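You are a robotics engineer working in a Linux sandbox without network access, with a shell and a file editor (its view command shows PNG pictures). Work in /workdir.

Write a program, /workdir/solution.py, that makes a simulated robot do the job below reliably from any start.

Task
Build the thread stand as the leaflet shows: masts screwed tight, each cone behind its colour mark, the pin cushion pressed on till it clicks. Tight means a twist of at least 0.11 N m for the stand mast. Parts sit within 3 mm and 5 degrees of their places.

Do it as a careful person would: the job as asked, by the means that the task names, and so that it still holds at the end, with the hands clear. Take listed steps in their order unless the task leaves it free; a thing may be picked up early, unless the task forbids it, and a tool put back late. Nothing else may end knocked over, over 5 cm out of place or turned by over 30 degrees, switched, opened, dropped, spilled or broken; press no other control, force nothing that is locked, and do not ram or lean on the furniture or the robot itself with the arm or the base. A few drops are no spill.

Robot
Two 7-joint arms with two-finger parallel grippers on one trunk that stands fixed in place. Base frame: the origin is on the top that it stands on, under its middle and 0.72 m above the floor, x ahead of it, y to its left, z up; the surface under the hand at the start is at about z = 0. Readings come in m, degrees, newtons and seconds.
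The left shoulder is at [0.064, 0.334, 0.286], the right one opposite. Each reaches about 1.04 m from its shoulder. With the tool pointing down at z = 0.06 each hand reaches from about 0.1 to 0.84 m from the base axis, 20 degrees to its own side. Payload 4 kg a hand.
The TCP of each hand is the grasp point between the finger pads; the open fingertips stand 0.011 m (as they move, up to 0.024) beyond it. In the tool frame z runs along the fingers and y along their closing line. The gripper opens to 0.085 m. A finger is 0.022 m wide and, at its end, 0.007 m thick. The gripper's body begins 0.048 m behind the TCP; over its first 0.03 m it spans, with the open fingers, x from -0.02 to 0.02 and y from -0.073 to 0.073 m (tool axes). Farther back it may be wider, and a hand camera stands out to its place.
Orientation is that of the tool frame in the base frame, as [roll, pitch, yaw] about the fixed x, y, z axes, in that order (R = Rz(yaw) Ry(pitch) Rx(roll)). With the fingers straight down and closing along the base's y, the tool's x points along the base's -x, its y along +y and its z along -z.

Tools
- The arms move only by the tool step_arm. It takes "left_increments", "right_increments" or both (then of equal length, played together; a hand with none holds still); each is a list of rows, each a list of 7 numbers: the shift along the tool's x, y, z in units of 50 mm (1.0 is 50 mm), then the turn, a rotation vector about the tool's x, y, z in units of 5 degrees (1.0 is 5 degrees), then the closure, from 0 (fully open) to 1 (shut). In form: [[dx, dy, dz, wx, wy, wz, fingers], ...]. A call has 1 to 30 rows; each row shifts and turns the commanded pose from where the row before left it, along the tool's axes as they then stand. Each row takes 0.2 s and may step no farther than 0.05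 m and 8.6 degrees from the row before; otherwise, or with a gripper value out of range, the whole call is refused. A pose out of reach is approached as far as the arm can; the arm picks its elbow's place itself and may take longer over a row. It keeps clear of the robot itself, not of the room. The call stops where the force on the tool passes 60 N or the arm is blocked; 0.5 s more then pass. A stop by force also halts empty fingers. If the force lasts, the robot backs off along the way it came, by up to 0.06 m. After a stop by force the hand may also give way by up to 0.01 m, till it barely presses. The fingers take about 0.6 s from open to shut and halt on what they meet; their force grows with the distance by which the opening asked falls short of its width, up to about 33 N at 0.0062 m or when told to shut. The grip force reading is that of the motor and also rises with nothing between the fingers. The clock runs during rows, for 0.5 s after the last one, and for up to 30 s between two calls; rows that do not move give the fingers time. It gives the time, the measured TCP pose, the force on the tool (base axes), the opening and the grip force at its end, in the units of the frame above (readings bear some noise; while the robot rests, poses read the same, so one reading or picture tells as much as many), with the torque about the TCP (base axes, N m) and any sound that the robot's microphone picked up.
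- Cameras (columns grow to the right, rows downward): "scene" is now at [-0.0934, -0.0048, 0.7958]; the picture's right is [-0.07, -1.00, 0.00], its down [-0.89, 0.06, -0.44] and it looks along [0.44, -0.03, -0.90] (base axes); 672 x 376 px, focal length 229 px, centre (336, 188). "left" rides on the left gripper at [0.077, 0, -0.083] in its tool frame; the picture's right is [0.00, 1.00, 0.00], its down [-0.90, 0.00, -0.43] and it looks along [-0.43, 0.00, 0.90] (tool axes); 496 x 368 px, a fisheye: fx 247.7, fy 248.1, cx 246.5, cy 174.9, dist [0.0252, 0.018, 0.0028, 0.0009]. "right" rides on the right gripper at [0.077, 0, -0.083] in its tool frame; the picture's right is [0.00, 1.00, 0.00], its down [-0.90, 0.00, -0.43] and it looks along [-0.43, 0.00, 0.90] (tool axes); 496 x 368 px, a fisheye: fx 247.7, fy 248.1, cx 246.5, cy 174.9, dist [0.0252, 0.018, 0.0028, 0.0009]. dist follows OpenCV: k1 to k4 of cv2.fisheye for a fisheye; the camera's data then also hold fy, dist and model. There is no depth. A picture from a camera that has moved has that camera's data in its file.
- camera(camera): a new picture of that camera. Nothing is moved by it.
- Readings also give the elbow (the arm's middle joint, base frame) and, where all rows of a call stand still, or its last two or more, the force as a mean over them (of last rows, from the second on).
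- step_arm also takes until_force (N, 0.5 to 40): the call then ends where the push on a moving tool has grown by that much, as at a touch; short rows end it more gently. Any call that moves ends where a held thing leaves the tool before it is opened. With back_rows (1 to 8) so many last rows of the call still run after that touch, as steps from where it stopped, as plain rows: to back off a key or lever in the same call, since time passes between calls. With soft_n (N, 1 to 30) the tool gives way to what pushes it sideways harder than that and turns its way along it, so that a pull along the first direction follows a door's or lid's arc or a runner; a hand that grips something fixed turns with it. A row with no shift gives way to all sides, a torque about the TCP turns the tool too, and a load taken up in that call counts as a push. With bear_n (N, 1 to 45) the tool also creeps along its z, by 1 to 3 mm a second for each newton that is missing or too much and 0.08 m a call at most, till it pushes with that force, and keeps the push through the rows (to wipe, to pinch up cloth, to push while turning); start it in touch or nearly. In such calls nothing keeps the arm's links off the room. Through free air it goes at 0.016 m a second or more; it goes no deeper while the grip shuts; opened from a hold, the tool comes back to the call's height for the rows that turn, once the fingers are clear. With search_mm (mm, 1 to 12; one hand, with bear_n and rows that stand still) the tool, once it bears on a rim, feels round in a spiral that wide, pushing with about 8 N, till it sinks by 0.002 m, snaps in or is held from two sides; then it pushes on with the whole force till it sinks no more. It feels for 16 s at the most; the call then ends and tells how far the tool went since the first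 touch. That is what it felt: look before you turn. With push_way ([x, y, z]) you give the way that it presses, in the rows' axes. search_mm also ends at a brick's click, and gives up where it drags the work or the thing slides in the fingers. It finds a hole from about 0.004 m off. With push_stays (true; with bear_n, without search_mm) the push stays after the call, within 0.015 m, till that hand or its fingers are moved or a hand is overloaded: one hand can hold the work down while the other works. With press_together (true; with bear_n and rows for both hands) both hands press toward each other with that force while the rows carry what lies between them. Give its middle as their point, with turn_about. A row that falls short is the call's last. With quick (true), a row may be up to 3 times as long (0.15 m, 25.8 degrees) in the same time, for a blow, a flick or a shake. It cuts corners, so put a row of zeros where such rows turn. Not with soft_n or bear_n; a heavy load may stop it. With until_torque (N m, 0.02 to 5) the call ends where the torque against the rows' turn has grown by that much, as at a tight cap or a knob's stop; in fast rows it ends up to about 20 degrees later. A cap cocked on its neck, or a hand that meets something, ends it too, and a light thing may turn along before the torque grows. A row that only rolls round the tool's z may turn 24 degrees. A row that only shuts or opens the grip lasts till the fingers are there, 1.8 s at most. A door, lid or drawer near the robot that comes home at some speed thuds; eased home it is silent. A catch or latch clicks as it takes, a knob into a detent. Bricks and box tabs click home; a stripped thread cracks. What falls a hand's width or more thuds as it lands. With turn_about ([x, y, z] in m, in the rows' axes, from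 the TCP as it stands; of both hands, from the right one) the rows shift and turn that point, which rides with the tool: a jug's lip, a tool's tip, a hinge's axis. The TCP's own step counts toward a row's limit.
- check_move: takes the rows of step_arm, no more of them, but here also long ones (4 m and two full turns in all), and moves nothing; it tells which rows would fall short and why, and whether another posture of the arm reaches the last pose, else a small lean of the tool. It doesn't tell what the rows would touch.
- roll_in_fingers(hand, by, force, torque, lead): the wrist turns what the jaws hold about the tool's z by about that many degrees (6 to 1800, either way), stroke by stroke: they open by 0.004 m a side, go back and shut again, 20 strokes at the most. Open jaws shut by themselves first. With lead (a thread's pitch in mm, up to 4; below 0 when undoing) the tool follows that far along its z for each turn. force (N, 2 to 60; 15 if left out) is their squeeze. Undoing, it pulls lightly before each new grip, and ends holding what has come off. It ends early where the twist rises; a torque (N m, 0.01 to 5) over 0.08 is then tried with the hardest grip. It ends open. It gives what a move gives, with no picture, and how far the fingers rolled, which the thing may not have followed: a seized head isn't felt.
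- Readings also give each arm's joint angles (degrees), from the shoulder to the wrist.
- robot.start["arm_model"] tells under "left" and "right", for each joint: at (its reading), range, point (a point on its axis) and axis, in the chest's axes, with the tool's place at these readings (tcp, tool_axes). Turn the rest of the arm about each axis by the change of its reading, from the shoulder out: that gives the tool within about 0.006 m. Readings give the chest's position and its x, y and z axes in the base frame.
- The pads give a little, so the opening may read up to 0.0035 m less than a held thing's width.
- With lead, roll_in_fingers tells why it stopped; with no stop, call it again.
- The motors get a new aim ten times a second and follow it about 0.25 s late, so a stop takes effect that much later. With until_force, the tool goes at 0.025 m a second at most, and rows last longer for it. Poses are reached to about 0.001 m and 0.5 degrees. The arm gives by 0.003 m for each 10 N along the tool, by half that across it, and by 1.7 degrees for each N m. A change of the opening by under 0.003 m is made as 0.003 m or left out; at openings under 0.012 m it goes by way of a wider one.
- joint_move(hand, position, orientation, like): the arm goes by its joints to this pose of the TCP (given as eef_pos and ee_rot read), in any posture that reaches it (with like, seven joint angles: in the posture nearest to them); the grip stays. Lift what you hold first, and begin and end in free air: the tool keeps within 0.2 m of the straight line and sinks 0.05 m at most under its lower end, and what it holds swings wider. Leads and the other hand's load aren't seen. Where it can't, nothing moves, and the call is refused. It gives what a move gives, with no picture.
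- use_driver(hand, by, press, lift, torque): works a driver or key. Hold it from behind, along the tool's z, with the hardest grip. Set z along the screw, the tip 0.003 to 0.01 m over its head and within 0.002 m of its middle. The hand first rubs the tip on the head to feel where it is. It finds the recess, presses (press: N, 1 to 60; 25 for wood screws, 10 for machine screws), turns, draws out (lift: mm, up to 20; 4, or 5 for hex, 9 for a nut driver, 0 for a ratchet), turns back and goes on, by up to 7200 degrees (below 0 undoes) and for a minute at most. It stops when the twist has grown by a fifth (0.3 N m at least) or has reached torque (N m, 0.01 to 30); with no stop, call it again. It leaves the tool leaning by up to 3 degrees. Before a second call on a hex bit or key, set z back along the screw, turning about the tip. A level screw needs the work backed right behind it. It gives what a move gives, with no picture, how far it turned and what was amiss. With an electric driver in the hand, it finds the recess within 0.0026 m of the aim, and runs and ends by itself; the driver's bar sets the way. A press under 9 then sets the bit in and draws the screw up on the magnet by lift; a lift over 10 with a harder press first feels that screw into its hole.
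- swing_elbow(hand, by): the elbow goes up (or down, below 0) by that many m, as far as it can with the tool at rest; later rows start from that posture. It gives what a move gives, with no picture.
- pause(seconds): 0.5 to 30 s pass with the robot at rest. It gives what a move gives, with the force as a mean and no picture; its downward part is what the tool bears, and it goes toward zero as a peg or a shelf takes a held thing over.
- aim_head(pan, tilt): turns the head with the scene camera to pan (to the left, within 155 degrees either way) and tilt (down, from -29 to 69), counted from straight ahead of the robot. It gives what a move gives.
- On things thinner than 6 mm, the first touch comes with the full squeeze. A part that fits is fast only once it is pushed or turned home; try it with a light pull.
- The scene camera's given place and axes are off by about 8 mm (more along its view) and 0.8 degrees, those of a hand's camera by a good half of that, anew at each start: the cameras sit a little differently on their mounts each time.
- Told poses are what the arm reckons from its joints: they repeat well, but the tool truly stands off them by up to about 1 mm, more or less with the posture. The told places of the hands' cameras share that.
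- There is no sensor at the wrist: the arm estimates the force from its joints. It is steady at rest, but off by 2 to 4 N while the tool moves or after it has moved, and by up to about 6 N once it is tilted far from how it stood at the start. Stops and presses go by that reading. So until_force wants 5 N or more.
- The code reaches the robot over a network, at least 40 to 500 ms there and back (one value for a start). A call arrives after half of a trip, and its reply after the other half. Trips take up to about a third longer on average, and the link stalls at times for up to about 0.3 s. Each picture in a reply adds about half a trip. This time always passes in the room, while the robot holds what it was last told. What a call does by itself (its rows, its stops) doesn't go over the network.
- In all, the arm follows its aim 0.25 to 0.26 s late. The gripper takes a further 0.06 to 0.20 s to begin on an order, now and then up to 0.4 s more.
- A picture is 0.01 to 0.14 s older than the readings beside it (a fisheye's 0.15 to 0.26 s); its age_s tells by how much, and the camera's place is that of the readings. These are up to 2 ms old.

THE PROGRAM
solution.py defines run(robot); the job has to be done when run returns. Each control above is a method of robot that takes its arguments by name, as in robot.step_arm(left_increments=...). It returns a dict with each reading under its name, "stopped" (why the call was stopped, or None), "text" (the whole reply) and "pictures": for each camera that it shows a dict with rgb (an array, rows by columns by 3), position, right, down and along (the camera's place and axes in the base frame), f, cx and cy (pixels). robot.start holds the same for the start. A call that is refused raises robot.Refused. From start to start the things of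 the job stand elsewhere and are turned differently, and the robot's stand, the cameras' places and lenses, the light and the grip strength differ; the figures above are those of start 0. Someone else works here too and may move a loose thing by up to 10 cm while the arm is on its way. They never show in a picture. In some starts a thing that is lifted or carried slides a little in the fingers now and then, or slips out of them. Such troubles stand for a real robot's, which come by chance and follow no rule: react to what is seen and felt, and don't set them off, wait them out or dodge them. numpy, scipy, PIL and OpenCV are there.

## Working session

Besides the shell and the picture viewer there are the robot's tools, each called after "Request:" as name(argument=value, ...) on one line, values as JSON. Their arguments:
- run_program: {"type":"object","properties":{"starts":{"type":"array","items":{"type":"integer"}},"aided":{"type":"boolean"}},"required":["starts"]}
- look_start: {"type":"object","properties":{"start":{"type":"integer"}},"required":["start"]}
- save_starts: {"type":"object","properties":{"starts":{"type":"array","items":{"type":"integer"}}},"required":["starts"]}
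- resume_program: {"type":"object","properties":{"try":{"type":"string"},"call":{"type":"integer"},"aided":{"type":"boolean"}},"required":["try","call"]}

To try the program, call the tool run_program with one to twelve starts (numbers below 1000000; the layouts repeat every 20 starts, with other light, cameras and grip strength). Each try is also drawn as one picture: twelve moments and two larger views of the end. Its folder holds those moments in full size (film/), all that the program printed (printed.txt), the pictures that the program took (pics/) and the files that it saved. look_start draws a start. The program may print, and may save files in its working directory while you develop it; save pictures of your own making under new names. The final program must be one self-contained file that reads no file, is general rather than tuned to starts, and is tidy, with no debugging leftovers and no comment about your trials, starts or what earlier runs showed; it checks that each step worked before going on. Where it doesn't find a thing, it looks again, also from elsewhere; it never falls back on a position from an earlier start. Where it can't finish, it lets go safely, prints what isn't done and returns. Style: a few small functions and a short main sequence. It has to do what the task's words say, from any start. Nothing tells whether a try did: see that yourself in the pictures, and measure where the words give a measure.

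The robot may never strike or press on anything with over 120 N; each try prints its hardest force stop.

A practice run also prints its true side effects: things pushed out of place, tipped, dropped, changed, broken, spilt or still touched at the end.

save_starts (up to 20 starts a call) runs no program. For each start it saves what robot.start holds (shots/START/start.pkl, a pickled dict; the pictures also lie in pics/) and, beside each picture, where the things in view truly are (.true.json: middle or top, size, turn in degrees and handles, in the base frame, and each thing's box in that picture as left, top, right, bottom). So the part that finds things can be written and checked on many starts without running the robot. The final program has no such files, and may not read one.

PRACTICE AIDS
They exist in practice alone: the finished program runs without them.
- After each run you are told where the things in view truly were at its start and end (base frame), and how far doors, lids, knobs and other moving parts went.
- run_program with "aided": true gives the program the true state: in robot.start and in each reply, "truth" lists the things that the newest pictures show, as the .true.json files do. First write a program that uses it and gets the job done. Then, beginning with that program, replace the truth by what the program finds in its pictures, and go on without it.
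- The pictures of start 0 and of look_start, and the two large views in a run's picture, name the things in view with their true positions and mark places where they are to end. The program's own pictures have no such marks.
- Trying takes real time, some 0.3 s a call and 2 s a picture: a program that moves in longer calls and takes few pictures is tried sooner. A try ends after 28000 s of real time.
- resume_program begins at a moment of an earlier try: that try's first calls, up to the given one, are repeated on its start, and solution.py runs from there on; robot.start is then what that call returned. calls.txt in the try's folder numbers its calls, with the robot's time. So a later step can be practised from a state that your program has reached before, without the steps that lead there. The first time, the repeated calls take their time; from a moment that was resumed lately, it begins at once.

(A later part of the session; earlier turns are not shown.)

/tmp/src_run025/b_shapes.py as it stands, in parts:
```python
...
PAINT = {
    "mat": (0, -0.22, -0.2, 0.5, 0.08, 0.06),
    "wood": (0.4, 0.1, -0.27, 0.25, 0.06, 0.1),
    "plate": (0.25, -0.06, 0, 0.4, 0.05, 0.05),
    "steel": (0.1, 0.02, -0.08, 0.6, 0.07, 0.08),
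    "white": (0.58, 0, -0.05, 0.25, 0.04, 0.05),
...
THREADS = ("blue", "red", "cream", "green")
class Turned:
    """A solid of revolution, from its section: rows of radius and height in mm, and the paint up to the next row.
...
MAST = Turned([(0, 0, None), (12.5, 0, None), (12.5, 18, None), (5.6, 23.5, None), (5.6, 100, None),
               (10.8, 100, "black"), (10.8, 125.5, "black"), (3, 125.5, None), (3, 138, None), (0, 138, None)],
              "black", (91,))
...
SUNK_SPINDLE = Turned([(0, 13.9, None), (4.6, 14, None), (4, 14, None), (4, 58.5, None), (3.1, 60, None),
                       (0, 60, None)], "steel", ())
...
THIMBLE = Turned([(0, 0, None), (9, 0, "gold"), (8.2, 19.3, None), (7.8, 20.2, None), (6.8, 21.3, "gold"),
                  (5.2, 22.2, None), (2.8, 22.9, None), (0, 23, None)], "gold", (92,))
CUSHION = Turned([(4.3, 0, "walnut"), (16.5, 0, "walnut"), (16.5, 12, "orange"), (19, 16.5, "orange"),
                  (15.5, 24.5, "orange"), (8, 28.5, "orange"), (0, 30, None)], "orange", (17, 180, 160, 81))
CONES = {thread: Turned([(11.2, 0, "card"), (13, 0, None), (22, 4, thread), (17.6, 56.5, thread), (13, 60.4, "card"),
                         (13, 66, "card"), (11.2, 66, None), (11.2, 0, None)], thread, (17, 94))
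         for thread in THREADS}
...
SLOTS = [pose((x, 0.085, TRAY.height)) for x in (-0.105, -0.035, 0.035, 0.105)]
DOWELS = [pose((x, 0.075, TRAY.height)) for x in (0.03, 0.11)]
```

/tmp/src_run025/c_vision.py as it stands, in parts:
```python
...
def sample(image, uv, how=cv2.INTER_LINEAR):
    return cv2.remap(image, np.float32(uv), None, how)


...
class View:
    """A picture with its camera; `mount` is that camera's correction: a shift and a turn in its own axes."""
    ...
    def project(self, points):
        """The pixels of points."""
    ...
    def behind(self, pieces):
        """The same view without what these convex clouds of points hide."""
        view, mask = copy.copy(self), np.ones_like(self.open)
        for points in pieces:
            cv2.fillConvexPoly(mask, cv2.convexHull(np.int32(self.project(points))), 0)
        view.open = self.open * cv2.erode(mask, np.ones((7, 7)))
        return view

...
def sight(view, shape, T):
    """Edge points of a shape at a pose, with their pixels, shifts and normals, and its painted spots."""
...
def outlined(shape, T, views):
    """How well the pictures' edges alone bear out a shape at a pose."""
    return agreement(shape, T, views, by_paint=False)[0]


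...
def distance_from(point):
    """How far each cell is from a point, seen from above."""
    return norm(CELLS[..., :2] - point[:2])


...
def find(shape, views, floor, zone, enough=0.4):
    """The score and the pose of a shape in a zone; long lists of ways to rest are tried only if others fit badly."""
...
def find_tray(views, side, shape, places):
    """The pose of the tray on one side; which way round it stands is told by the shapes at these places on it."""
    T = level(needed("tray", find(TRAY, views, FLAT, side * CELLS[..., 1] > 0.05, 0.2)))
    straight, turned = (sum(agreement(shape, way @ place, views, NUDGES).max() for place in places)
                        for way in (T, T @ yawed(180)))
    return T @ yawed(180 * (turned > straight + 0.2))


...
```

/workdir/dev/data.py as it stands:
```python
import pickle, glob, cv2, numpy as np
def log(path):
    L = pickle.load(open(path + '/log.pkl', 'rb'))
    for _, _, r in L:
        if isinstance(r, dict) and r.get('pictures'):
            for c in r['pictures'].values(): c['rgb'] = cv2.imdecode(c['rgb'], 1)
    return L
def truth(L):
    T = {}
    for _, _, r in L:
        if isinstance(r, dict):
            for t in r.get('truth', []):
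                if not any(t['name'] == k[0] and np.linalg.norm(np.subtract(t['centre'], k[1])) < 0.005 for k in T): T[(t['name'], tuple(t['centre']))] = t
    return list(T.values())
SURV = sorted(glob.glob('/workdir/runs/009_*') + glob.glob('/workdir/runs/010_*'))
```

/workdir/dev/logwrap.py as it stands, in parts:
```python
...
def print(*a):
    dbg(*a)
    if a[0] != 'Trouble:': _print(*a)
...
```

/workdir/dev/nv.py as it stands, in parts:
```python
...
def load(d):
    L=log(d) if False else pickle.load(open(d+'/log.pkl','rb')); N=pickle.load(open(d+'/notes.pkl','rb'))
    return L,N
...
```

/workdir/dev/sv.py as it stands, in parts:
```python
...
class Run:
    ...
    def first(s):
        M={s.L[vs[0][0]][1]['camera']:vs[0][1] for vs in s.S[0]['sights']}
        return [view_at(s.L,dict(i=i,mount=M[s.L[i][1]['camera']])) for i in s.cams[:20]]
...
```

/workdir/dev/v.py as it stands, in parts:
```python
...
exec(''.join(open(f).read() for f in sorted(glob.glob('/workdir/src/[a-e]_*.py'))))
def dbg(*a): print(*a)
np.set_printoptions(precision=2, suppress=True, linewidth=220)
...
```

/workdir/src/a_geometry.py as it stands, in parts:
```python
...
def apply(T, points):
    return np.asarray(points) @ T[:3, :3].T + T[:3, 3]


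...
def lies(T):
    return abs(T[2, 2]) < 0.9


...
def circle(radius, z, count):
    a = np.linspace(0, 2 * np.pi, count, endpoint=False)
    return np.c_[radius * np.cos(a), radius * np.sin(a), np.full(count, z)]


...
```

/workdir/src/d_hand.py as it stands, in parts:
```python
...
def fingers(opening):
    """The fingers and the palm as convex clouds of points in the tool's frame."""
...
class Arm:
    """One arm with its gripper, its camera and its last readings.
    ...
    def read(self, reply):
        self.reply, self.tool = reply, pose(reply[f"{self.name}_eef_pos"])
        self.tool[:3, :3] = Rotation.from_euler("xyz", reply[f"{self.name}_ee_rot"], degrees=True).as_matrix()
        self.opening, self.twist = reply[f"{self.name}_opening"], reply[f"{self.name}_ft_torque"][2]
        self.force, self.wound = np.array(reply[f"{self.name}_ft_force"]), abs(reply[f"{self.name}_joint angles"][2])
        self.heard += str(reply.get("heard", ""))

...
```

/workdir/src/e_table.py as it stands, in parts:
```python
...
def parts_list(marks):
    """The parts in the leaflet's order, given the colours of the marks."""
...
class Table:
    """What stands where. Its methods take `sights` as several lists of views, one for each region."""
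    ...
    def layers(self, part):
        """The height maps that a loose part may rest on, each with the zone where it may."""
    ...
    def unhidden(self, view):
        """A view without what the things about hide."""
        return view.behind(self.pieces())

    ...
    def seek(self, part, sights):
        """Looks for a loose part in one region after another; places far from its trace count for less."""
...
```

```bash
cd /workdir/dev; cat > t37.py <<'E'
"""first surveys: true thimble against ghosts"""
from v import *
def dbg(*a): pass
class Rb:
    def __init__(s,st): s.start=st
def tables(part=slice(None)):
    for d,st,base,cl,S,truth in pickle.load(open('/tmp/first.pkl','rb'))[part]:
        S=[[View(p,m).behind([apply(tool,b) for b in fingers(o)]) for p,m,tool,o in vs] for vs in S]
        t=Table([Arm(Rb(st),h) for h in('left','right')]); t.base=base; t.clutter=np.float32(cl); t.parts=parts_list(THREADS)
        t.trays=[find_tray(S[0],1,SUNK_SPINDLE,SLOTS),find_tray(S[1],-1,MAST,DOWELS)]
        yield d,t,S,truth
if __name__=='__main__':
    out=[]
    for d,t,S,truth in tables(slice(int(sys.argv[1]),None,2)):
        for p in t.parts:
            if p.shape in (MAST,CUSHION) or p.shape in CONES.values(): t.seek(p,S)
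        out.append((d,t.base,t.trays,t.clutter,[p.T for p in t.parts]))
    pickle.dump(out,open('/tmp/tab%s.pkl'%sys.argv[1],'wb'))
E
time (OMP_NUM_THREADS=1 python3 t37.py 0 & OMP_NUM_THREADS=1 python3 t37.py 1; wait)
cat > t38.py <<'E'
from v import *
def dbg(*a): pass
class Rb:
    def __init__(s,st): s.start=st
def tables(part=slice(None)):
    K={o[0]:o for k in '01' for o in pickle.load(open('/tmp/tab%s.pkl'%k,'rb'))}
    for d,st,base,cl,S,truth in pickle.load(open('/tmp/first.pkl','rb'))[part]:
        S=[[View(p,m).behind([apply(tool,b) for b in fingers(o)]) for p,m,tool,o in vs] for vs in S]
        t=Table([Arm(Rb(st),h) for h in('left','right')]); t.parts=parts_list(THREADS); _,t.base,t.trays,t.clutter,Ts=K[d]
        for p,T in zip(t.parts,Ts): p.T=T
        yield d,t,S,truth
def cols(shape,T,views):
    o=[]
    for v in views:
        *_,spots,paints=sight(v,shape,T); uv=v.project(spots)[None]; o.append(sample(v.colour,uv)[sample(v.open,uv)>0.9])
    return np.vstack(o)
if __name__=='__main__':
    for d,t,S,truth in tables(slice(int(sys.argv[1]),None,2)):
        p=t.parts[10]; tr=[x for x in truth if x['name']=='thimble'][0]; c=np.array(tr['centre']); vs=[t.unhidden(v) for v in S[1]]
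        floor,zone=t.layers(p)[0]; near=distance_from(c)<0.015
        s,T=find(THIMBLE,vs,floor,zone&near,1); g,G=find(THIMBLE,vs,floor,zone&~(distance_from(c)<0.02),1)
        a,b=cols(THIMBLE,T,vs),cols(THIMBLE,G,vs)
        print(d[4:].ljust(7),'true %.2f edge %.2f'%(s,outlined(THIMBLE,T,vs)),np.median(a,0),a.std(0),'ghost %.2f edge %.2f'%(g,outlined(THIMBLE,G,vs)),np.median(b,0),G[:3,3].round(2),'L' if lies(G) else '',flush=True)
E
OMP_NUM_THREADS=1 python3 t38.py 0 > /tmp/o1 2>&1 & OMP_NUM_THREADS=1 python3 t38.py 1; wait; cat /tmp/o1
```

```text
found mast 0.41 [ 0.48 -0.19  0.08] [0. 0. 0.]
found mast 0.4 [ 0.4  -0.19  0.08] [ 0. -0.  0.]
found pin cushion 0.43 [ 0.32 -0.22  0.02] [0. 0. 0.]
found blue cone 0.53 [ 0.39 -0.33  0.04] [ 0. -0.  0.]
found red cone 0.51 [ 0.48 -0.26  0.04] [0. 0. 0.]
found cream cone 0.35 [ 0.47 -0.34  0.04] [0. 0. 0.]
found green cone 0.48 [ 0.4  -0.26  0.04] [ 0. -0.  0.]
found mast 0.47 [ 0.35 -0.28  0.08] [ 0. -0.  0.]
found mast 0.45 [ 0.43 -0.28  0.08] [ 0. -0.  0.]
found pin cushion 0.6 [ 0.28 -0.32  0.02] [0. 0. 0.]
found blue cone 0.54 [ 0.35 -0.43  0.04] [0. 0. 0.]
found red cone 0.48 [ 0.43 -0.35  0.04] [ 0. -0.  0.]
found cream cone 0.43 [ 0.43 -0.43  0.04] [0. 0. 0.]
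found green cone 0.48 [ 0.35 -0.35  0.04] [ 0. -0.  0.]
found mast 0.47 [ 0.43 -0.24  0.08] [0. 0. 0.]
found mast 0.37 [ 0.35 -0.24  0.08] [0. 0. 0.]
found pin cushion 0.54 [ 0.25 -0.27  0.02] [0. 0. 0.]
found blue cone 0.54 [ 0.35 -0.39  0.04] [ 0. -0.  0.]
found red cone 0.52 [ 0.43 -0.33  0.04] [ 0. -0.  0.]
found cream cone 0.47 [ 0.43 -0.39  0.04] [ 0. -0.  0.]
found green cone 0.55 [ 0.35 -0.31  0.04] [0. 0. 0.]
found mast 0.47 [ 0.43 -0.25  0.08] [0. 0. 0.]
found mast 0.4 [ 0.35 -0.25  0.08] [0. 0. 0.]
found pin cushion 0.5 [ 0.25 -0.28  0.02] [0. 0. 0.]
found blue cone 0.54 [ 0.35 -0.39  0.04] [ 0. -0.  0.]
found red cone 0.57 [ 0.43 -0.32  0.04] [ 0. -0.  0.]
found cream cone 0.46 [ 0.43 -0.39  0.04] [0. 0. 0.]
found green cone 0.55 [ 0.35 -0.32  0.04] [0. 0. 0.]
found mast 0.44 [ 0.48 -0.25  0.08] [0. 0. 0.]
found mast 0.43 [ 0.4  -0.25  0.08] [ 0. -0.  0.]
found pin cushion 0.56 [ 0.3  -0.28  0.02] [0. 0. 0.]
found blue cone 0.55 [ 0.41 -0.39  0.04] [0. 0. 0.]
found red cone 0.47 [ 0.48 -0.32  0.04] [0. 0. 0.]
found cream cone 0.41 [ 0.48 -0.39  0.04] [0. 0. 0.]
found green cone 0.52 [ 0.4  -0.32  0.04] [ 0. -0.  0.]
found mast 0.44 [ 0.4  -0.2   0.08] [0. 0. 0.]
found mast 0.45 [ 0.49 -0.2   0.08] [0. 0. 0.]
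found pin cushion 0.65 [ 0.3  -0.23  0.02] [ 0. -0.  0.]
found blue cone 0.56 [ 0.39 -0.33  0.04] [0. 0. 0.]
found red cone 0.55 [ 0.49 -0.27  0.04] [ 0. -0.  0.]
found cream cone 0.4 [ 0.49 -0.34  0.04] [0. 0. 0.]
found green cone 0.54 [ 0.4  -0.27  0.04] [ 0. -0.  0.]
found mast 0.46 [ 0.3  -0.19  0.08] [0. 0. 0.]
found mast 0.42 [ 0.38 -0.19  0.08] [ 0. -0.  0.]
found pin cushion 0.61 [ 0.22 -0.22  0.02] [0. 0. 0.]
found blue cone 0.57 [ 0.3  -0.33  0.04] [ 0. -0.  0.]
found red cone 0.53 [ 0.38 -0.26  0.04] [ 0. -0.  0.]
found cream cone 0.49 [ 0.38 -0.33  0.04] [0. 0. 0.]
found green cone 0.54 [ 0.3  -0.26  0.04] [ 0. -0.  0.]
found mast 0.44 [ 0.43 -0.24  0.08] [ 0. -0.  0.]
found mast 0.39 [ 0.35 -0.24  0.08] [0. 0. 0.]
found pin cushion 0.44 [ 0.23 -0.28  0.02] [0. 0. 0.]
found blue cone 0.52 [ 0.35 -0.39  0.04] [ 0. -0.  0.]
found red cone 0.5 [ 0.44 -0.31  0.04] [0. 0. 0.]
found cream cone 0.44 [ 0.44 -0.39  0.04] [0. 0. 0.]
found green cone 0.5 [ 0.36 -0.31  0.04] [0. 0. 0.]
found mast 0.43 [ 0.35 -0.28  0.08] [0. 0. 0.]
found mast 0.4 [ 0.43 -0.28  0.08] [ 0. -0.  0.]
found pin cushion 0.56 [ 0.28 -0.32  0.02] [ 0. -0.  0.]
found blue cone 0.49 [ 0.35 -0.43  0.04] [0. 0. 0.]
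found red cone 0.44 [ 0.43 -0.35  0.04] [0. 0. 0.]
found cream cone 0.43 [ 0.43 -0.43  0.04] [0. 0. 0.]
found green cone 0.46 [ 0.35 -0.35  0.04] [0. 0. 0.]
found mast 0.47 [ 0.43 -0.2   0.08] [0. 0. 0.]
found mast 0.42 [ 0.35 -0.2   0.08] [0. 0. 0.]
found pin cushion 0.3 [ 0.25 -0.23  0.02] [ 0. -0.  0.]
found blue cone 0.56 [ 0.35 -0.34  0.04] [ 0. -0.  0.]
found red cone 0.56 [ 0.45 -0.26  0.04] [ 0. -0.  0.]
found cream cone 0.43 [ 0.43 -0.34  0.04] [0. 0. 0.]
found green cone 0.56 [ 0.35 -0.27  0.04] [0. 0. 0.]
found mast 0.46 [ 0.43 -0.24  0.08] [0. 0. 0.]
found mast 0.43 [ 0.35 -0.24  0.08] [0. 0. 0.]
found pin cushion 0.64 [ 0.25 -0.27  0.02] [0. 0. 0.]
found blue cone 0.54 [ 0.35 -0.39  0.04] [ 0. -0.  0.]
found red cone 0.55 [ 0.43 -0.31  0.04] [ 0. -0.  0.]
found cream cone 0.46 [ 0.43 -0.39  0.04] [0. 0. 0.]
found green cone 0.55 [ 0.35 -0.31  0.04] [ 0. -0.  0.]
found mast 0.43 [ 0.41 -0.3   0.08] [0. 0. 0.]
found mast 0.42 [ 0.49 -0.3   0.08] [ 0. -0.  0.]
found pin cushion 0.56 [ 0.3  -0.33  0.02] [0. 0. 0.]
found blue cone 0.5 [ 0.41 -0.44  0.04] [0. 0. 0.]
found red cone 0.47 [ 0.49 -0.37  0.04] [ 0. -0.  0.]
found cream cone 0.44 [ 0.49 -0.44  0.04] [0. 0. 0.]
found green cone 0.48 [ 0.42 -0.37  0.04] [ 0. -0.  0.]
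found mast 0.52 [ 0.34 -0.29  0.08] [0. 0. 0.]
found mast 0.42 [ 0.42 -0.29  0.08] [ 0. -0.  0.]
found pin cushion 0.63 [ 0.24 -0.31  0.02] [0. 0. 0.]
found blue cone 0.57 [ 0.34 -0.43  0.04] [0. 0. 0.]
found red cone 0.52 [ 0.42 -0.36  0.04] [0. 0. 0.]
found cream cone 0.45 [ 0.42 -0.43  0.04] [0. 0. 0.]
found green cone 0.51 [ 0.35 -0.36  0.04] [ 0. -0.  0.]
found mast 0.42 [ 0.35 -0.34  0.08] [0. 0. 0.]
found mast 0.37 [ 0.43 -0.34  0.08] [0. 0. 0.]
found pin cushion 0.39 [ 0.25 -0.37  0.02] [0. 0. 0.]
found blue cone 0.51 [ 0.35 -0.49  0.04] [ 0. -0.  0.]
found red cone 0.5 [ 0.42 -0.41  0.04] [0. 0. 0.]
found cream cone 0.48 [ 0.43 -0.49  0.04] [ 0. -0.  0.]
found green cone 0.47 [ 0.35 -0.42  0.04] [0. 0. 0.]
found mast 0.41 [ 0.4  -0.29  0.08] [0. 0. 0.]
found mast 0.42 [ 0.48 -0.29  0.08] [0. 0. 0.]
found pin cushion 0.62 [ 0.3  -0.32  0.02] [0. 0. 0.]
found blue cone 0.51 [ 0.4  -0.44  0.04] [ 0. -0.  0.]
found red cone 0.45 [ 0.48 -0.36  0.04] [ 0. -0.  0.]
found cream cone 0.41 [ 0.48 -0.44  0.04] [0. 0. 0.]
found green cone 0.47 [ 0.42 -0.37  0.04] [0. 0. 0.]
found mast 0.46 [ 0.44 -0.24  0.08] [ 0. -0.  0.]
found mast 0.43 [ 0.36 -0.24  0.08] [0. 0. 0.]
found pin cushion 0.64 [ 0.25 -0.26  0.02] [0. 0. 0.]
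found blue cone 0.58 [ 0.36 -0.39  0.04] [ 0. -0.  0.]
found red cone 0.46 [ 0.44 -0.3   0.04] [ 0. -0.  0.]
found cream cone 0.46 [ 0.44 -0.39  0.04] [0. 0. 0.]
found green cone 0.59 [ 0.36 -0.3   0.04] [ 0. -0.  0.]
found mast 0.44 [ 0.41 -0.2   0.08] [ 0. -0.  0.]
found mast 0.46 [ 0.49 -0.2   0.08] [ 0. -0.  0.]
found pin cushion 0.48 [ 0.29 -0.21  0.02] [0. 0. 0.]
found blue cone 0.36 [ 0.41 -0.34  0.04] [-6. -9.  0.]
found red cone 0.56 [ 0.48 -0.26  0.04] [0. 0. 0.]
found cream cone 0.36 [ 0.49 -0.34  0.04] [ 0. -0.  0.]
found green cone 0.45 [ 0.4  -0.26  0.04] [0. 0. 0.]
found mast 0.45 [ 0.43 -0.24  0.08] [ 0. -0.  0.]
found mast 0.35 [ 0.35 -0.24  0.08] [0. 0. 0.]
found pin cushion 0.42 [ 0.25 -0.27  0.02] [0. 0. 0.]
found blue cone 0.51 [ 0.36 -0.39  0.04] [ 0. -0.  0.]
found red cone 0.47 [ 0.44 -0.31  0.04] [0. 0. 0.]
found cream cone 0.44 [ 0.43 -0.39  0.04] [0. 0. 0.]
found green cone 0.48 [ 0.36 -0.31  0.04] [0. 0. 0.]
found mast 0.47 [ 0.44 -0.24  0.08] [0. 0. 0.]
found mast 0.36 [ 0.36 -0.24  0.08] [0. 0. 0.]
found pin cushion 0.52 [ 0.25 -0.27  0.02] [0. 0. 0.]
found blue cone 0.55 [ 0.36 -0.39  0.04] [ 0. -0.  0.]
found red cone 0.53 [ 0.44 -0.31  0.04] [ 0. -0.  0.]
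found cream cone 0.43 [ 0.44 -0.39  0.04] [0. 0. 0.]
found green cone 0.56 [ 0.36 -0.3   0.04] [ 0. -0.  0.]
found mast 0.39 [ 0.35 -0.34  0.08] [0. 0. 0.]
found mast 0.36 [ 0.43 -0.34  0.08] [ 0. -0.  0.]
found pin cushion 0.4 [ 0.24 -0.36  0.02] [0. 0. 0.]
found blue cone 0.48 [ 0.34 -0.48  0.04] [0. 0. 0.]
found red cone 0.47 [ 0.42 -0.41  0.04] [ 0. -0.  0.]
found cream cone 0.46 [ 0.42 -0.48  0.04] [ 0. -0.  0.]
found green cone 0.45 [ 0.34 -0.41  0.04] [0. 0. 0.]
found mast 0.43 [ 0.36 -0.34  0.08] [ 0. -0.  0.]
found mast 0.38 [ 0.44 -0.34  0.08] [0. 0. 0.]
found pin cushion 0.6 [ 0.25 -0.37  0.02] [0. 0. 0.]
found blue cone 0.51 [ 0.36 -0.49  0.04] [0. 0. 0.]
found red cone 0.5 [ 0.43 -0.41  0.04] [ 0. -0.  0.]
found cream cone 0.45 [ 0.44 -0.49  0.04] [ 0. -0.  0.]
found green cone 0.5 [ 0.36 -0.41  0.04] [0. 0. 0.]
found mast 0.43 [ 0.3  -0.25  0.08] [0. 0. 0.]
found mast 0.33 [ 0.39 -0.25  0.08] [0. 0. 0.]
found pin cushion 0.57 [ 0.22 -0.26  0.02] [0. 0. 0.]
found blue cone 0.52 [ 0.31 -0.39  0.04] [0. 0. 0.]
found red cone 0.47 [ 0.39 -0.32  0.04] [0. 0. 0.]
found cream cone 0.46 [ 0.39 -0.39  0.04] [ 0. -0.  0.]
found green cone 0.48 [ 0.31 -0.32  0.04] [0. 0. 0.]
found mast 0.44 [ 0.43 -0.24  0.08] [ 0. -0.  0.]
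found mast 0.42 [ 0.35 -0.24  0.08] [0. 0. 0.]
found pin cushion 0.39 [ 0.25 -0.28  0.02] [ 0. -0.  0.]
found blue cone 0.56 [ 0.35 -0.39  0.04] [0. 0. 0.]
found red cone 0.52 [ 0.42 -0.32  0.04] [ 0. -0.  0.]
found cream cone 0.44 [ 0.43 -0.39  0.04] [0. 0. 0.]
found green cone 0.51 [ 0.35 -0.31  0.04] [ 0. -0.  0.]
found mast 0.43 [ 0.49 -0.3   0.08] [0. 0. 0.]
found mast 0.42 [ 0.41 -0.3   0.08] [0. 0. 0.]
found pin cushion 0.56 [ 0.3  -0.33  0.02] [0. 0. 0.]
found blue cone 0.51 [ 0.41 -0.44  0.04] [0. 0. 0.]
found red cone 0.46 [ 0.49 -0.37  0.04] [0. 0. 0.]
found cream cone 0.46 [ 0.49 -0.44  0.04] [0. 0. 0.]
found green cone 0.48 [ 0.42 -0.37  0.04] [ 0. -0.  0.]
found mast 0.46 [ 0.41 -0.24  0.08] [0. 0. 0.]
found mast 0.47 [ 0.49 -0.24  0.08] [0. 0. 0.]
found pin cushion 0.58 [ 0.3  -0.27  0.02] [0. 0. 0.]
found blue cone 0.56 [ 0.41 -0.39  0.04] [0. 0. 0.]
found red cone 0.49 [ 0.49 -0.32  0.04] [0. 0. 0.]
found cream cone 0.43 [ 0.49 -0.39  0.04] [0. 0. 0.]
found green cone 0.54 [ 0.41 -0.31  0.04] [ 0. -0.  0.]
Traceback (most recent call last):
  File "/workdir/dev/t38.py", line 22, in <module>
    a,b=cols(THIMBLE,T,vs),cols(THIMBLE,G,vs)
                           ~~~~^^^^^^^^^^^^^^
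  File "/workdir/dev/t38.py", line 15, in cols
    *_,spots,paints=sight(v,shape,T); uv=v.project(spots)[None]; o.append(sample(v.colour,uv)[sample(v.open,uv)>0.9])
                                                                          ~~~~~~^^^^^^^^^^^^^
  File "<string>", line 301, in sample
cv2.error: OpenCV(4.12.0) /io/opencv/modules/imgproc/src/imgwarp.cpp:1703: error: (-215:Assertion failed) !_map1.empty() in function 'remap'

real	6m26.489s
user	11m48.092s
sys	0m1.816s
Traceback (most recent call last):
  File "/workdir/dev/t38.py", line 22, in <module>
    a,b=cols(THIMBLE,T,vs),cols(THIMBLE,G,vs)
        ~~~~^^^^^^^^^^^^^^
  File "/workdir/dev/t38.py", line 15, in cols
    *_,spots,paints=sight(v,shape,T); uv=v.project(spots)[None]; o.append(sample(v.colour,uv)[sample(v.open,uv)>0.9])
                                                                          ~~~~~~^^^^^^^^^^^^^
  File "<string>", line 301, in sample
cv2.error: OpenCV(4.12.0) /io/opencv/modules/imgproc/src/imgwarp.cpp:1703: error: (-215:Assertion failed) !_map1.empty() in function 'remap'
```

```bash
cd /workdir/dev; sed -i 's/^def dbg(\*a): print(\*a)/import os\ndef dbg(*a): os.environ.get("DBG") and print(*a)/' v.py; python3 - <<'E'
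s=open('t38.py').read()
s=s.replace("uv=v.project(spots)[None]; o.append(","uv=v.project(spots)[None]; len(spots) and o.append(")
s=s.replace("o=[]\n    for v in views","o=[np.zeros((1,3))]\n    for v in views")
open('t38.py','w').write(s)
E
time (OMP_NUM_THREADS=1 python3 t38.py 0 > /tmp/o1 2>&1 & OMP_NUM_THREADS=1 python3 t38.py 1; wait; cat /tmp/o1)
```

```text
start2  true 0.44 edge 0.67 [-0.47  0.28 -0.84] [0.19 0.09 0.26] ghost 0.32 edge 0.37 [-0.23  0.18 -0.36] [ 0.43 -0.26  0.01] 
start3  true 0.57 edge 0.83 [-0.29  0.29 -0.75] [0.21 0.08 0.32] ghost 0.32 edge 0.41 [-0.08  0.17 -0.36] [ 0.37 -0.42  0.01] 
start6  true 0.46 edge 0.81 [-0.49  0.32 -0.97] [0.2  0.07 0.32] ghost 0.34 edge 0.47 [-0.18  0.18 -0.37] [ 0.38 -0.38  0.01] 
start8  true 0.40 edge 0.84 [-0.6   0.34 -1.1 ] [0.19 0.07 0.3 ] ghost 0.37 edge 0.49 [-0.06  0.17 -0.36] [ 0.38 -0.38  0.01] 
start9  true 0.45 edge 0.81 [-0.49  0.33 -1.04] [0.23 0.08 0.32] ghost 0.41 edge 0.41 [0. 0. 0.] [ 0.43 -0.31  0.01] 
start14 true 0.45 edge 0.80 [-0.49  0.33 -0.99] [0.22 0.08 0.32] ghost 0.23 edge 0.26 [-0.22  0.17 -0.38] [ 0.42 -0.33  0.01] 
start16 true 0.55 edge 0.82 [-0.49  0.29 -0.78] [0.19 0.06 0.26] ghost 0.38 edge 0.49 [-0.14  0.16 -0.34] [ 0.32 -0.25  0.02] L
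start19 true 0.49 edge 0.80 [-0.4   0.32 -0.91] [0.22 0.08 0.3 ] ghost 0.26 edge 0.37 [-0.27  0.32 -0.48] [0.18 0.2  0.02] L
start43 true 0.58 edge 0.83 [-0.3   0.28 -0.68] [0.23 0.07 0.3 ] ghost 0.34 edge 0.43 [-0.14  0.16 -0.35] [ 0.37 -0.41  0.01] 
start50 true 0.33 edge 0.51 [-0.25  0.09 -0.6 ] [0.3  0.09 0.24] ghost 0.34 edge 0.43 [-0.27  0.24 -0.49] [0.19 0.24 0.02] L
start53 true 0.53 edge 0.84 [-0.39  0.31 -0.91] [0.2  0.07 0.31] ghost 0.33 edge 0.45 [-0.08  0.16 -0.35] [ 0.38 -0.38  0.01] 
start65 true 0.36 edge 0.66 [-0.6   0.21 -0.86] [0.29 0.13 0.26] ghost 0.38 edge 0.43 [-0.25  0.18 -0.4 ] [ 0.43 -0.43  0.01] 
start1  true 0.44 edge 0.84 [-0.44  0.34 -1.05] [0.19 0.07 0.32] ghost 0.29 edge 0.35 [-0.22  0.15 -0.34] [ 0.38 -0.35  0.01] 
start20 true 0.55 edge 0.84 [-0.26  0.3  -0.79] [0.21 0.09 0.33] ghost 0.42 edge 0.52 [-0.16  0.16 -0.38] [ 0.38 -0.48  0.01] 
start5  true 0.33 edge 0.61 [-0.68  0.23 -0.88] [0.3  0.13 0.3 ] ghost 0.32 edge 0.37 [-0.23  0.18 -0.36] [ 0.43 -0.42  0.01] 
start7  true 0.53 edge 0.85 [-0.4   0.3  -0.94] [0.21 0.07 0.33] ghost 0.27 edge 0.36 [-0.07  0.15 -0.34] [ 0.38 -0.38  0.01] 
start12 true 0.42 edge 0.83 [-0.56  0.33 -1.04] [0.18 0.07 0.29] ghost 0.34 edge 0.37 [-0.17  0.2  -0.42] [ 0.5  -0.26  0.01] 
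start13 true 0.59 edge 0.84 [-0.36  0.29 -0.76] [0.2  0.07 0.29] ghost 0.34 edge 0.47 [-0.14  0.18 -0.37] [ 0.38 -0.38  0.01] 
start15 true 0.45 edge 0.83 [-0.51  0.34 -0.93] [0.22 0.08 0.32] ghost 0.35 edge 0.46 [-0.14  0.18 -0.36] [ 0.38 -0.38  0.01] 
start18 true 0.56 edge 0.81 [-0.27  0.28 -0.64] [0.23 0.09 0.32] ghost 0.45 edge 0.56 [-0.2   0.15 -0.38] [ 0.37 -0.47  0.01] 
start40 true 0.57 edge 0.84 [-0.19  0.28 -0.72] [0.26 0.08 0.32] ghost 0.40 edge 0.52 [-0.    0.15 -0.31] [ 0.38 -0.48  0.01] 
start44 true 0.56 edge 0.83 [-0.33  0.3  -0.68] [0.23 0.07 0.29] ghost 0.44 edge 0.55 [-0.16  0.17 -0.33] [ 0.33 -0.39  0.01] 
start51 true 0.40 edge 0.82 [-0.57  0.31 -1.11] [0.21 0.09 0.31] ghost 0.36 edge 0.44 [-0.1   0.13 -0.32] [ 0.45 -0.31  0.01] 
start65 true 0.35 edge 0.67 [-0.62  0.22 -0.9 ] [0.29 0.14 0.28] ghost 0.33 edge 0.37 [-0.09  0.17 -0.39] [ 0.43 -0.43  0.01] 
start69 true 0.46 edge 0.83 [-0.49  0.34 -1.02] [0.22 0.08 0.32] ghost 0.34 edge 0.34 [0. 0. 0.] [ 0.43 -0.31  0.01] 
real	0m50.703s
user	1m36.211s
sys	0m0.571s
```

```bash
cd /workdir/dev; cat > t39.py <<'E'
from t38 import *
import v as V
def thimble(dome):
    return Turned([(0, 0, None), (9, 0, "gold"), (8.2, 19.3, None), (7.8, 20.2, "gold" if dome else None), (6.8, 21.3, "gold"), (5.2, 22.2, None), (2.8, 22.9, None), (0, 23, None)], "gold", (92,))
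SETS=[((-0.15,0.19,-0.63,0.35,0.11,0.25),0),((-0.42,0.26,-0.88,0.3,0.1,0.22),0),((-0.42,0.26,-0.88,0.3,0.1,0.22),1),((-0.4,0.24,-0.85,0.35,0.11,0.22),1),((-0.35,0.23,-0.8,0.35,0.11,0.2),1),((-0.4,0.24,-0.95,0.35,0.12,0.25),1)]
SH=[thimble(0),thimble(1)]
for d,t,S,truth in tables(slice(int(sys.argv[1]),None,2)):
    p=t.parts[10]; tr=[x for x in truth if x['name']=='thimble'][0]; c=np.array(tr['centre']); vs=[t.unhidden(v) for v in S[1]]
    floor,zone=t.layers(p)[0]; near=distance_from(c)<0.015; o=[]
    for paint,dome in SETS:
        PAINT['gold']=paint
        s,T=find(SH[dome],vs,floor,zone&near,1); g,G=find(SH[dome],vs,floor,zone&~(distance_from(c)<0.02),1); o.append('%.2f/%.2f'%(s,g))
    top=apply(T,circle(0.006,0.0217,12)); a=np.vstack([sample(v.colour,v.project(top)[None])[sample(v.open,v.project(top)[None])>0.9] for v in vs])
    print(d[4:].ljust(7),*o,'dome',np.median(a,0),a.std(0),flush=True)
E
time (OMP_NUM_THREADS=1 python3 t39.py 0 > /tmp/o1 2>&1 & OMP_NUM_THREADS=1 python3 t39.py 1; wait; cat /tmp/o1)
```

```text
start2  0.44/0.32 0.53/0.22 0.41/0.22 0.46/0.23 0.46/0.23 0.45/0.21 dome [-0.22  0.12 -0.56] [0.27 0.07 0.17]
start3  0.57/0.32 0.59/0.24 0.46/0.23 0.51/0.25 0.53/0.25 0.51/0.23 dome [ 0.11  0.15 -0.47] [0.16 0.04 0.15]
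start6  0.46/0.34 0.58/0.22 0.57/0.21 0.60/0.22 0.60/0.23 0.60/0.20 dome [-0.18  0.17 -0.65] [0.21 0.05 0.18]
start8  0.40/0.37 0.57/0.23 0.61/0.23 0.63/0.24 0.60/0.24 0.65/0.22 dome [-0.27  0.19 -0.77] [0.27 0.04 0.21]
start9  0.45/0.41 0.55/0.41 0.52/0.19 0.56/0.21 0.55/0.22 0.56/0.20 dome [-0.17  0.15 -0.61] [0.18 0.07 0.15]
start14 0.45/0.23 0.58/0.22 0.55/0.21 0.59/0.23 0.59/0.23 0.59/0.21 dome [-0.06  0.18 -0.66] [0.21 0.04 0.17]
start16 0.55/0.38 0.64/0.26 0.58/0.20 0.61/0.22 0.61/0.22 0.60/0.20 dome [-0.11  0.18 -0.58] [0.18 0.06 0.14]
start19 0.49/0.26 0.57/0.22 0.47/0.21 0.51/0.23 0.52/0.23 0.50/0.21 dome [ 0.02  0.16 -0.47] [0.16 0.04 0.15]
start43 0.58/0.34 0.59/0.23 0.43/0.23 0.48/0.24 0.49/0.25 0.47/0.22 dome [ 0.14  0.13 -0.41] [0.15 0.03 0.14]
start50 0.33/0.34 0.23/0.28 0.21/0.27 0.25/0.29 0.26/0.29 0.25/0.27 dome [-0.22  0.   -0.38] [0.31 0.06 0.15]
start53 0.53/0.33 0.62/0.21 0.56/0.21 0.61/0.23 0.61/0.23 0.61/0.21 dome [-0.01  0.17 -0.61] [0.16 0.02 0.14]
start65 0.36/0.38 0.42/0.22 0.42/0.21 0.47/0.22 0.47/0.23 0.46/0.21 dome [-0.25  0.17 -0.64] [0.3  0.07 0.18]
start1  0.44/0.29 0.58/0.21 0.54/0.21 0.57/0.22 0.57/0.21 0.59/0.20 dome [-0.07  0.16 -0.65] [0.18 0.07 0.15]
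start20 0.55/0.42 0.57/0.21 0.43/0.21 0.48/0.24 0.49/0.24 0.48/0.23 dome [ 0.11  0.11 -0.4 ] [0.16 0.04 0.14]
start5  0.33/0.32 0.39/0.20 0.42/0.18 0.46/0.21 0.46/0.21 0.45/0.19 dome [-0.28  0.18 -0.67] [0.28 0.05 0.18]
start7  0.53/0.27 0.62/0.22 0.56/0.22 0.60/0.23 0.60/0.24 0.60/0.22 dome [ 0.01  0.17 -0.63] [0.19 0.03 0.17]
start12 0.42/0.34 0.61/0.23 0.62/0.22 0.64/0.24 0.62/0.23 0.65/0.22 dome [-0.35  0.22 -0.75] [0.31 0.07 0.2 ]
start13 0.59/0.34 0.61/0.23 0.46/0.22 0.51/0.23 0.52/0.24 0.50/0.21 dome [ 0.05  0.14 -0.43] [0.11 0.03 0.11]
start15 0.45/0.35 0.57/0.22 0.54/0.22 0.58/0.23 0.58/0.23 0.58/0.21 dome [-0.11  0.18 -0.58] [0.21 0.04 0.2 ]
start18 0.56/0.45 0.54/0.22 0.40/0.20 0.45/0.24 0.46/0.25 0.44/0.23 dome [ 0.1   0.11 -0.41] [0.14 0.04 0.13]
start40 0.57/0.40 0.56/0.20 0.41/0.19 0.47/0.21 0.47/0.21 0.47/0.19 dome [ 0.27  0.12 -0.43] [0.19 0.03 0.14]
start44 0.56/0.44 0.59/0.21 0.50/0.22 0.55/0.25 0.56/0.26 0.54/0.24 dome [ 0.03  0.16 -0.49] [0.14 0.03 0.11]
start51 0.40/0.36 0.56/0.23 0.58/0.22 0.61/0.23 0.59/0.23 0.63/0.21 dome [-0.25  0.17 -0.75] [0.26 0.05 0.19]
start65 0.35/0.33 0.42/0.21 0.43/0.21 0.48/0.22 0.48/0.22 0.47/0.20 dome [-0.2   0.16 -0.63] [0.3  0.06 0.18]
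start69 0.46/0.34 0.57/0.34 0.52/0.20 0.56/0.21 0.56/0.21 0.56/0.20 dome [-0.09  0.15 -0.6 ] [0.17 0.07 0.16]
real	4m24.070s
user	8m23.590s
sys	0m1.111s
```

```bash
cd /workdir/dev; python3 - <<'E'
s=open('t39.py').read()
import re
s=re.sub(r"SETS=.*","SETS=[((-0.4,0.19,-0.82,0.35,0.13,0.22),1),((-0.35,0.17,-0.8,0.35,0.14,0.21),1),((-0.35,0.15,-0.78,0.35,0.15,0.2),1)]",s)
s=s.replace(",'dome',np.median(a,0),a.std(0)","")
open('t39.py','w').write(s)
E
time (OMP_NUM_THREADS=1 python3 t39.py 0 > /tmp/o1 2>&1 & OMP_NUM_THREADS=1 python3 t39.py 1; wait; cat /tmp/o1)
```

```text
start2  0.49/0.23 0.50/0.22 0.50/0.22
start3  0.53/0.25 0.54/0.22 0.54/0.21
start6  0.61/0.25 0.61/0.25 0.60/0.25
start8  0.62/0.26 0.60/0.26 0.59/0.26
start9  0.58/0.23 0.58/0.23 0.57/0.23
start14 0.60/0.23 0.60/0.22 0.59/0.22
start16 0.62/0.22 0.62/0.23 0.61/0.23
start19 0.53/0.23 0.53/0.23 0.53/0.23
start43 0.50/0.25 0.51/0.24 0.50/0.24
start50 0.29/0.29 0.31/0.29 0.32/0.29
start53 0.61/0.23 0.62/0.23 0.61/0.23
start65 0.50/0.25 0.50/0.25 0.50/0.25
start1  0.58/0.20 0.58/0.20 0.57/0.20
start20 0.50/0.28 0.51/0.28 0.50/0.28
start5  0.48/0.23 0.48/0.23 0.48/0.23
start7  0.61/0.24 0.61/0.23 0.60/0.23
start12 0.64/0.24 0.63/0.23 0.62/0.23
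start13 0.53/0.25 0.54/0.25 0.54/0.25
start15 0.59/0.24 0.59/0.25 0.58/0.25
start18 0.48/0.28 0.49/0.29 0.49/0.29
start40 0.48/0.21 0.49/0.21 0.48/0.21
start44 0.56/0.29 0.57/0.29 0.56/0.29
start51 0.62/0.25 0.61/0.25 0.59/0.25
start65 0.51/0.22 0.51/0.22 0.51/0.22
start69 0.58/0.21 0.58/0.20 0.57/0.20
real	2m17.261s
user	4m20.734s
sys	0m0.768s
```

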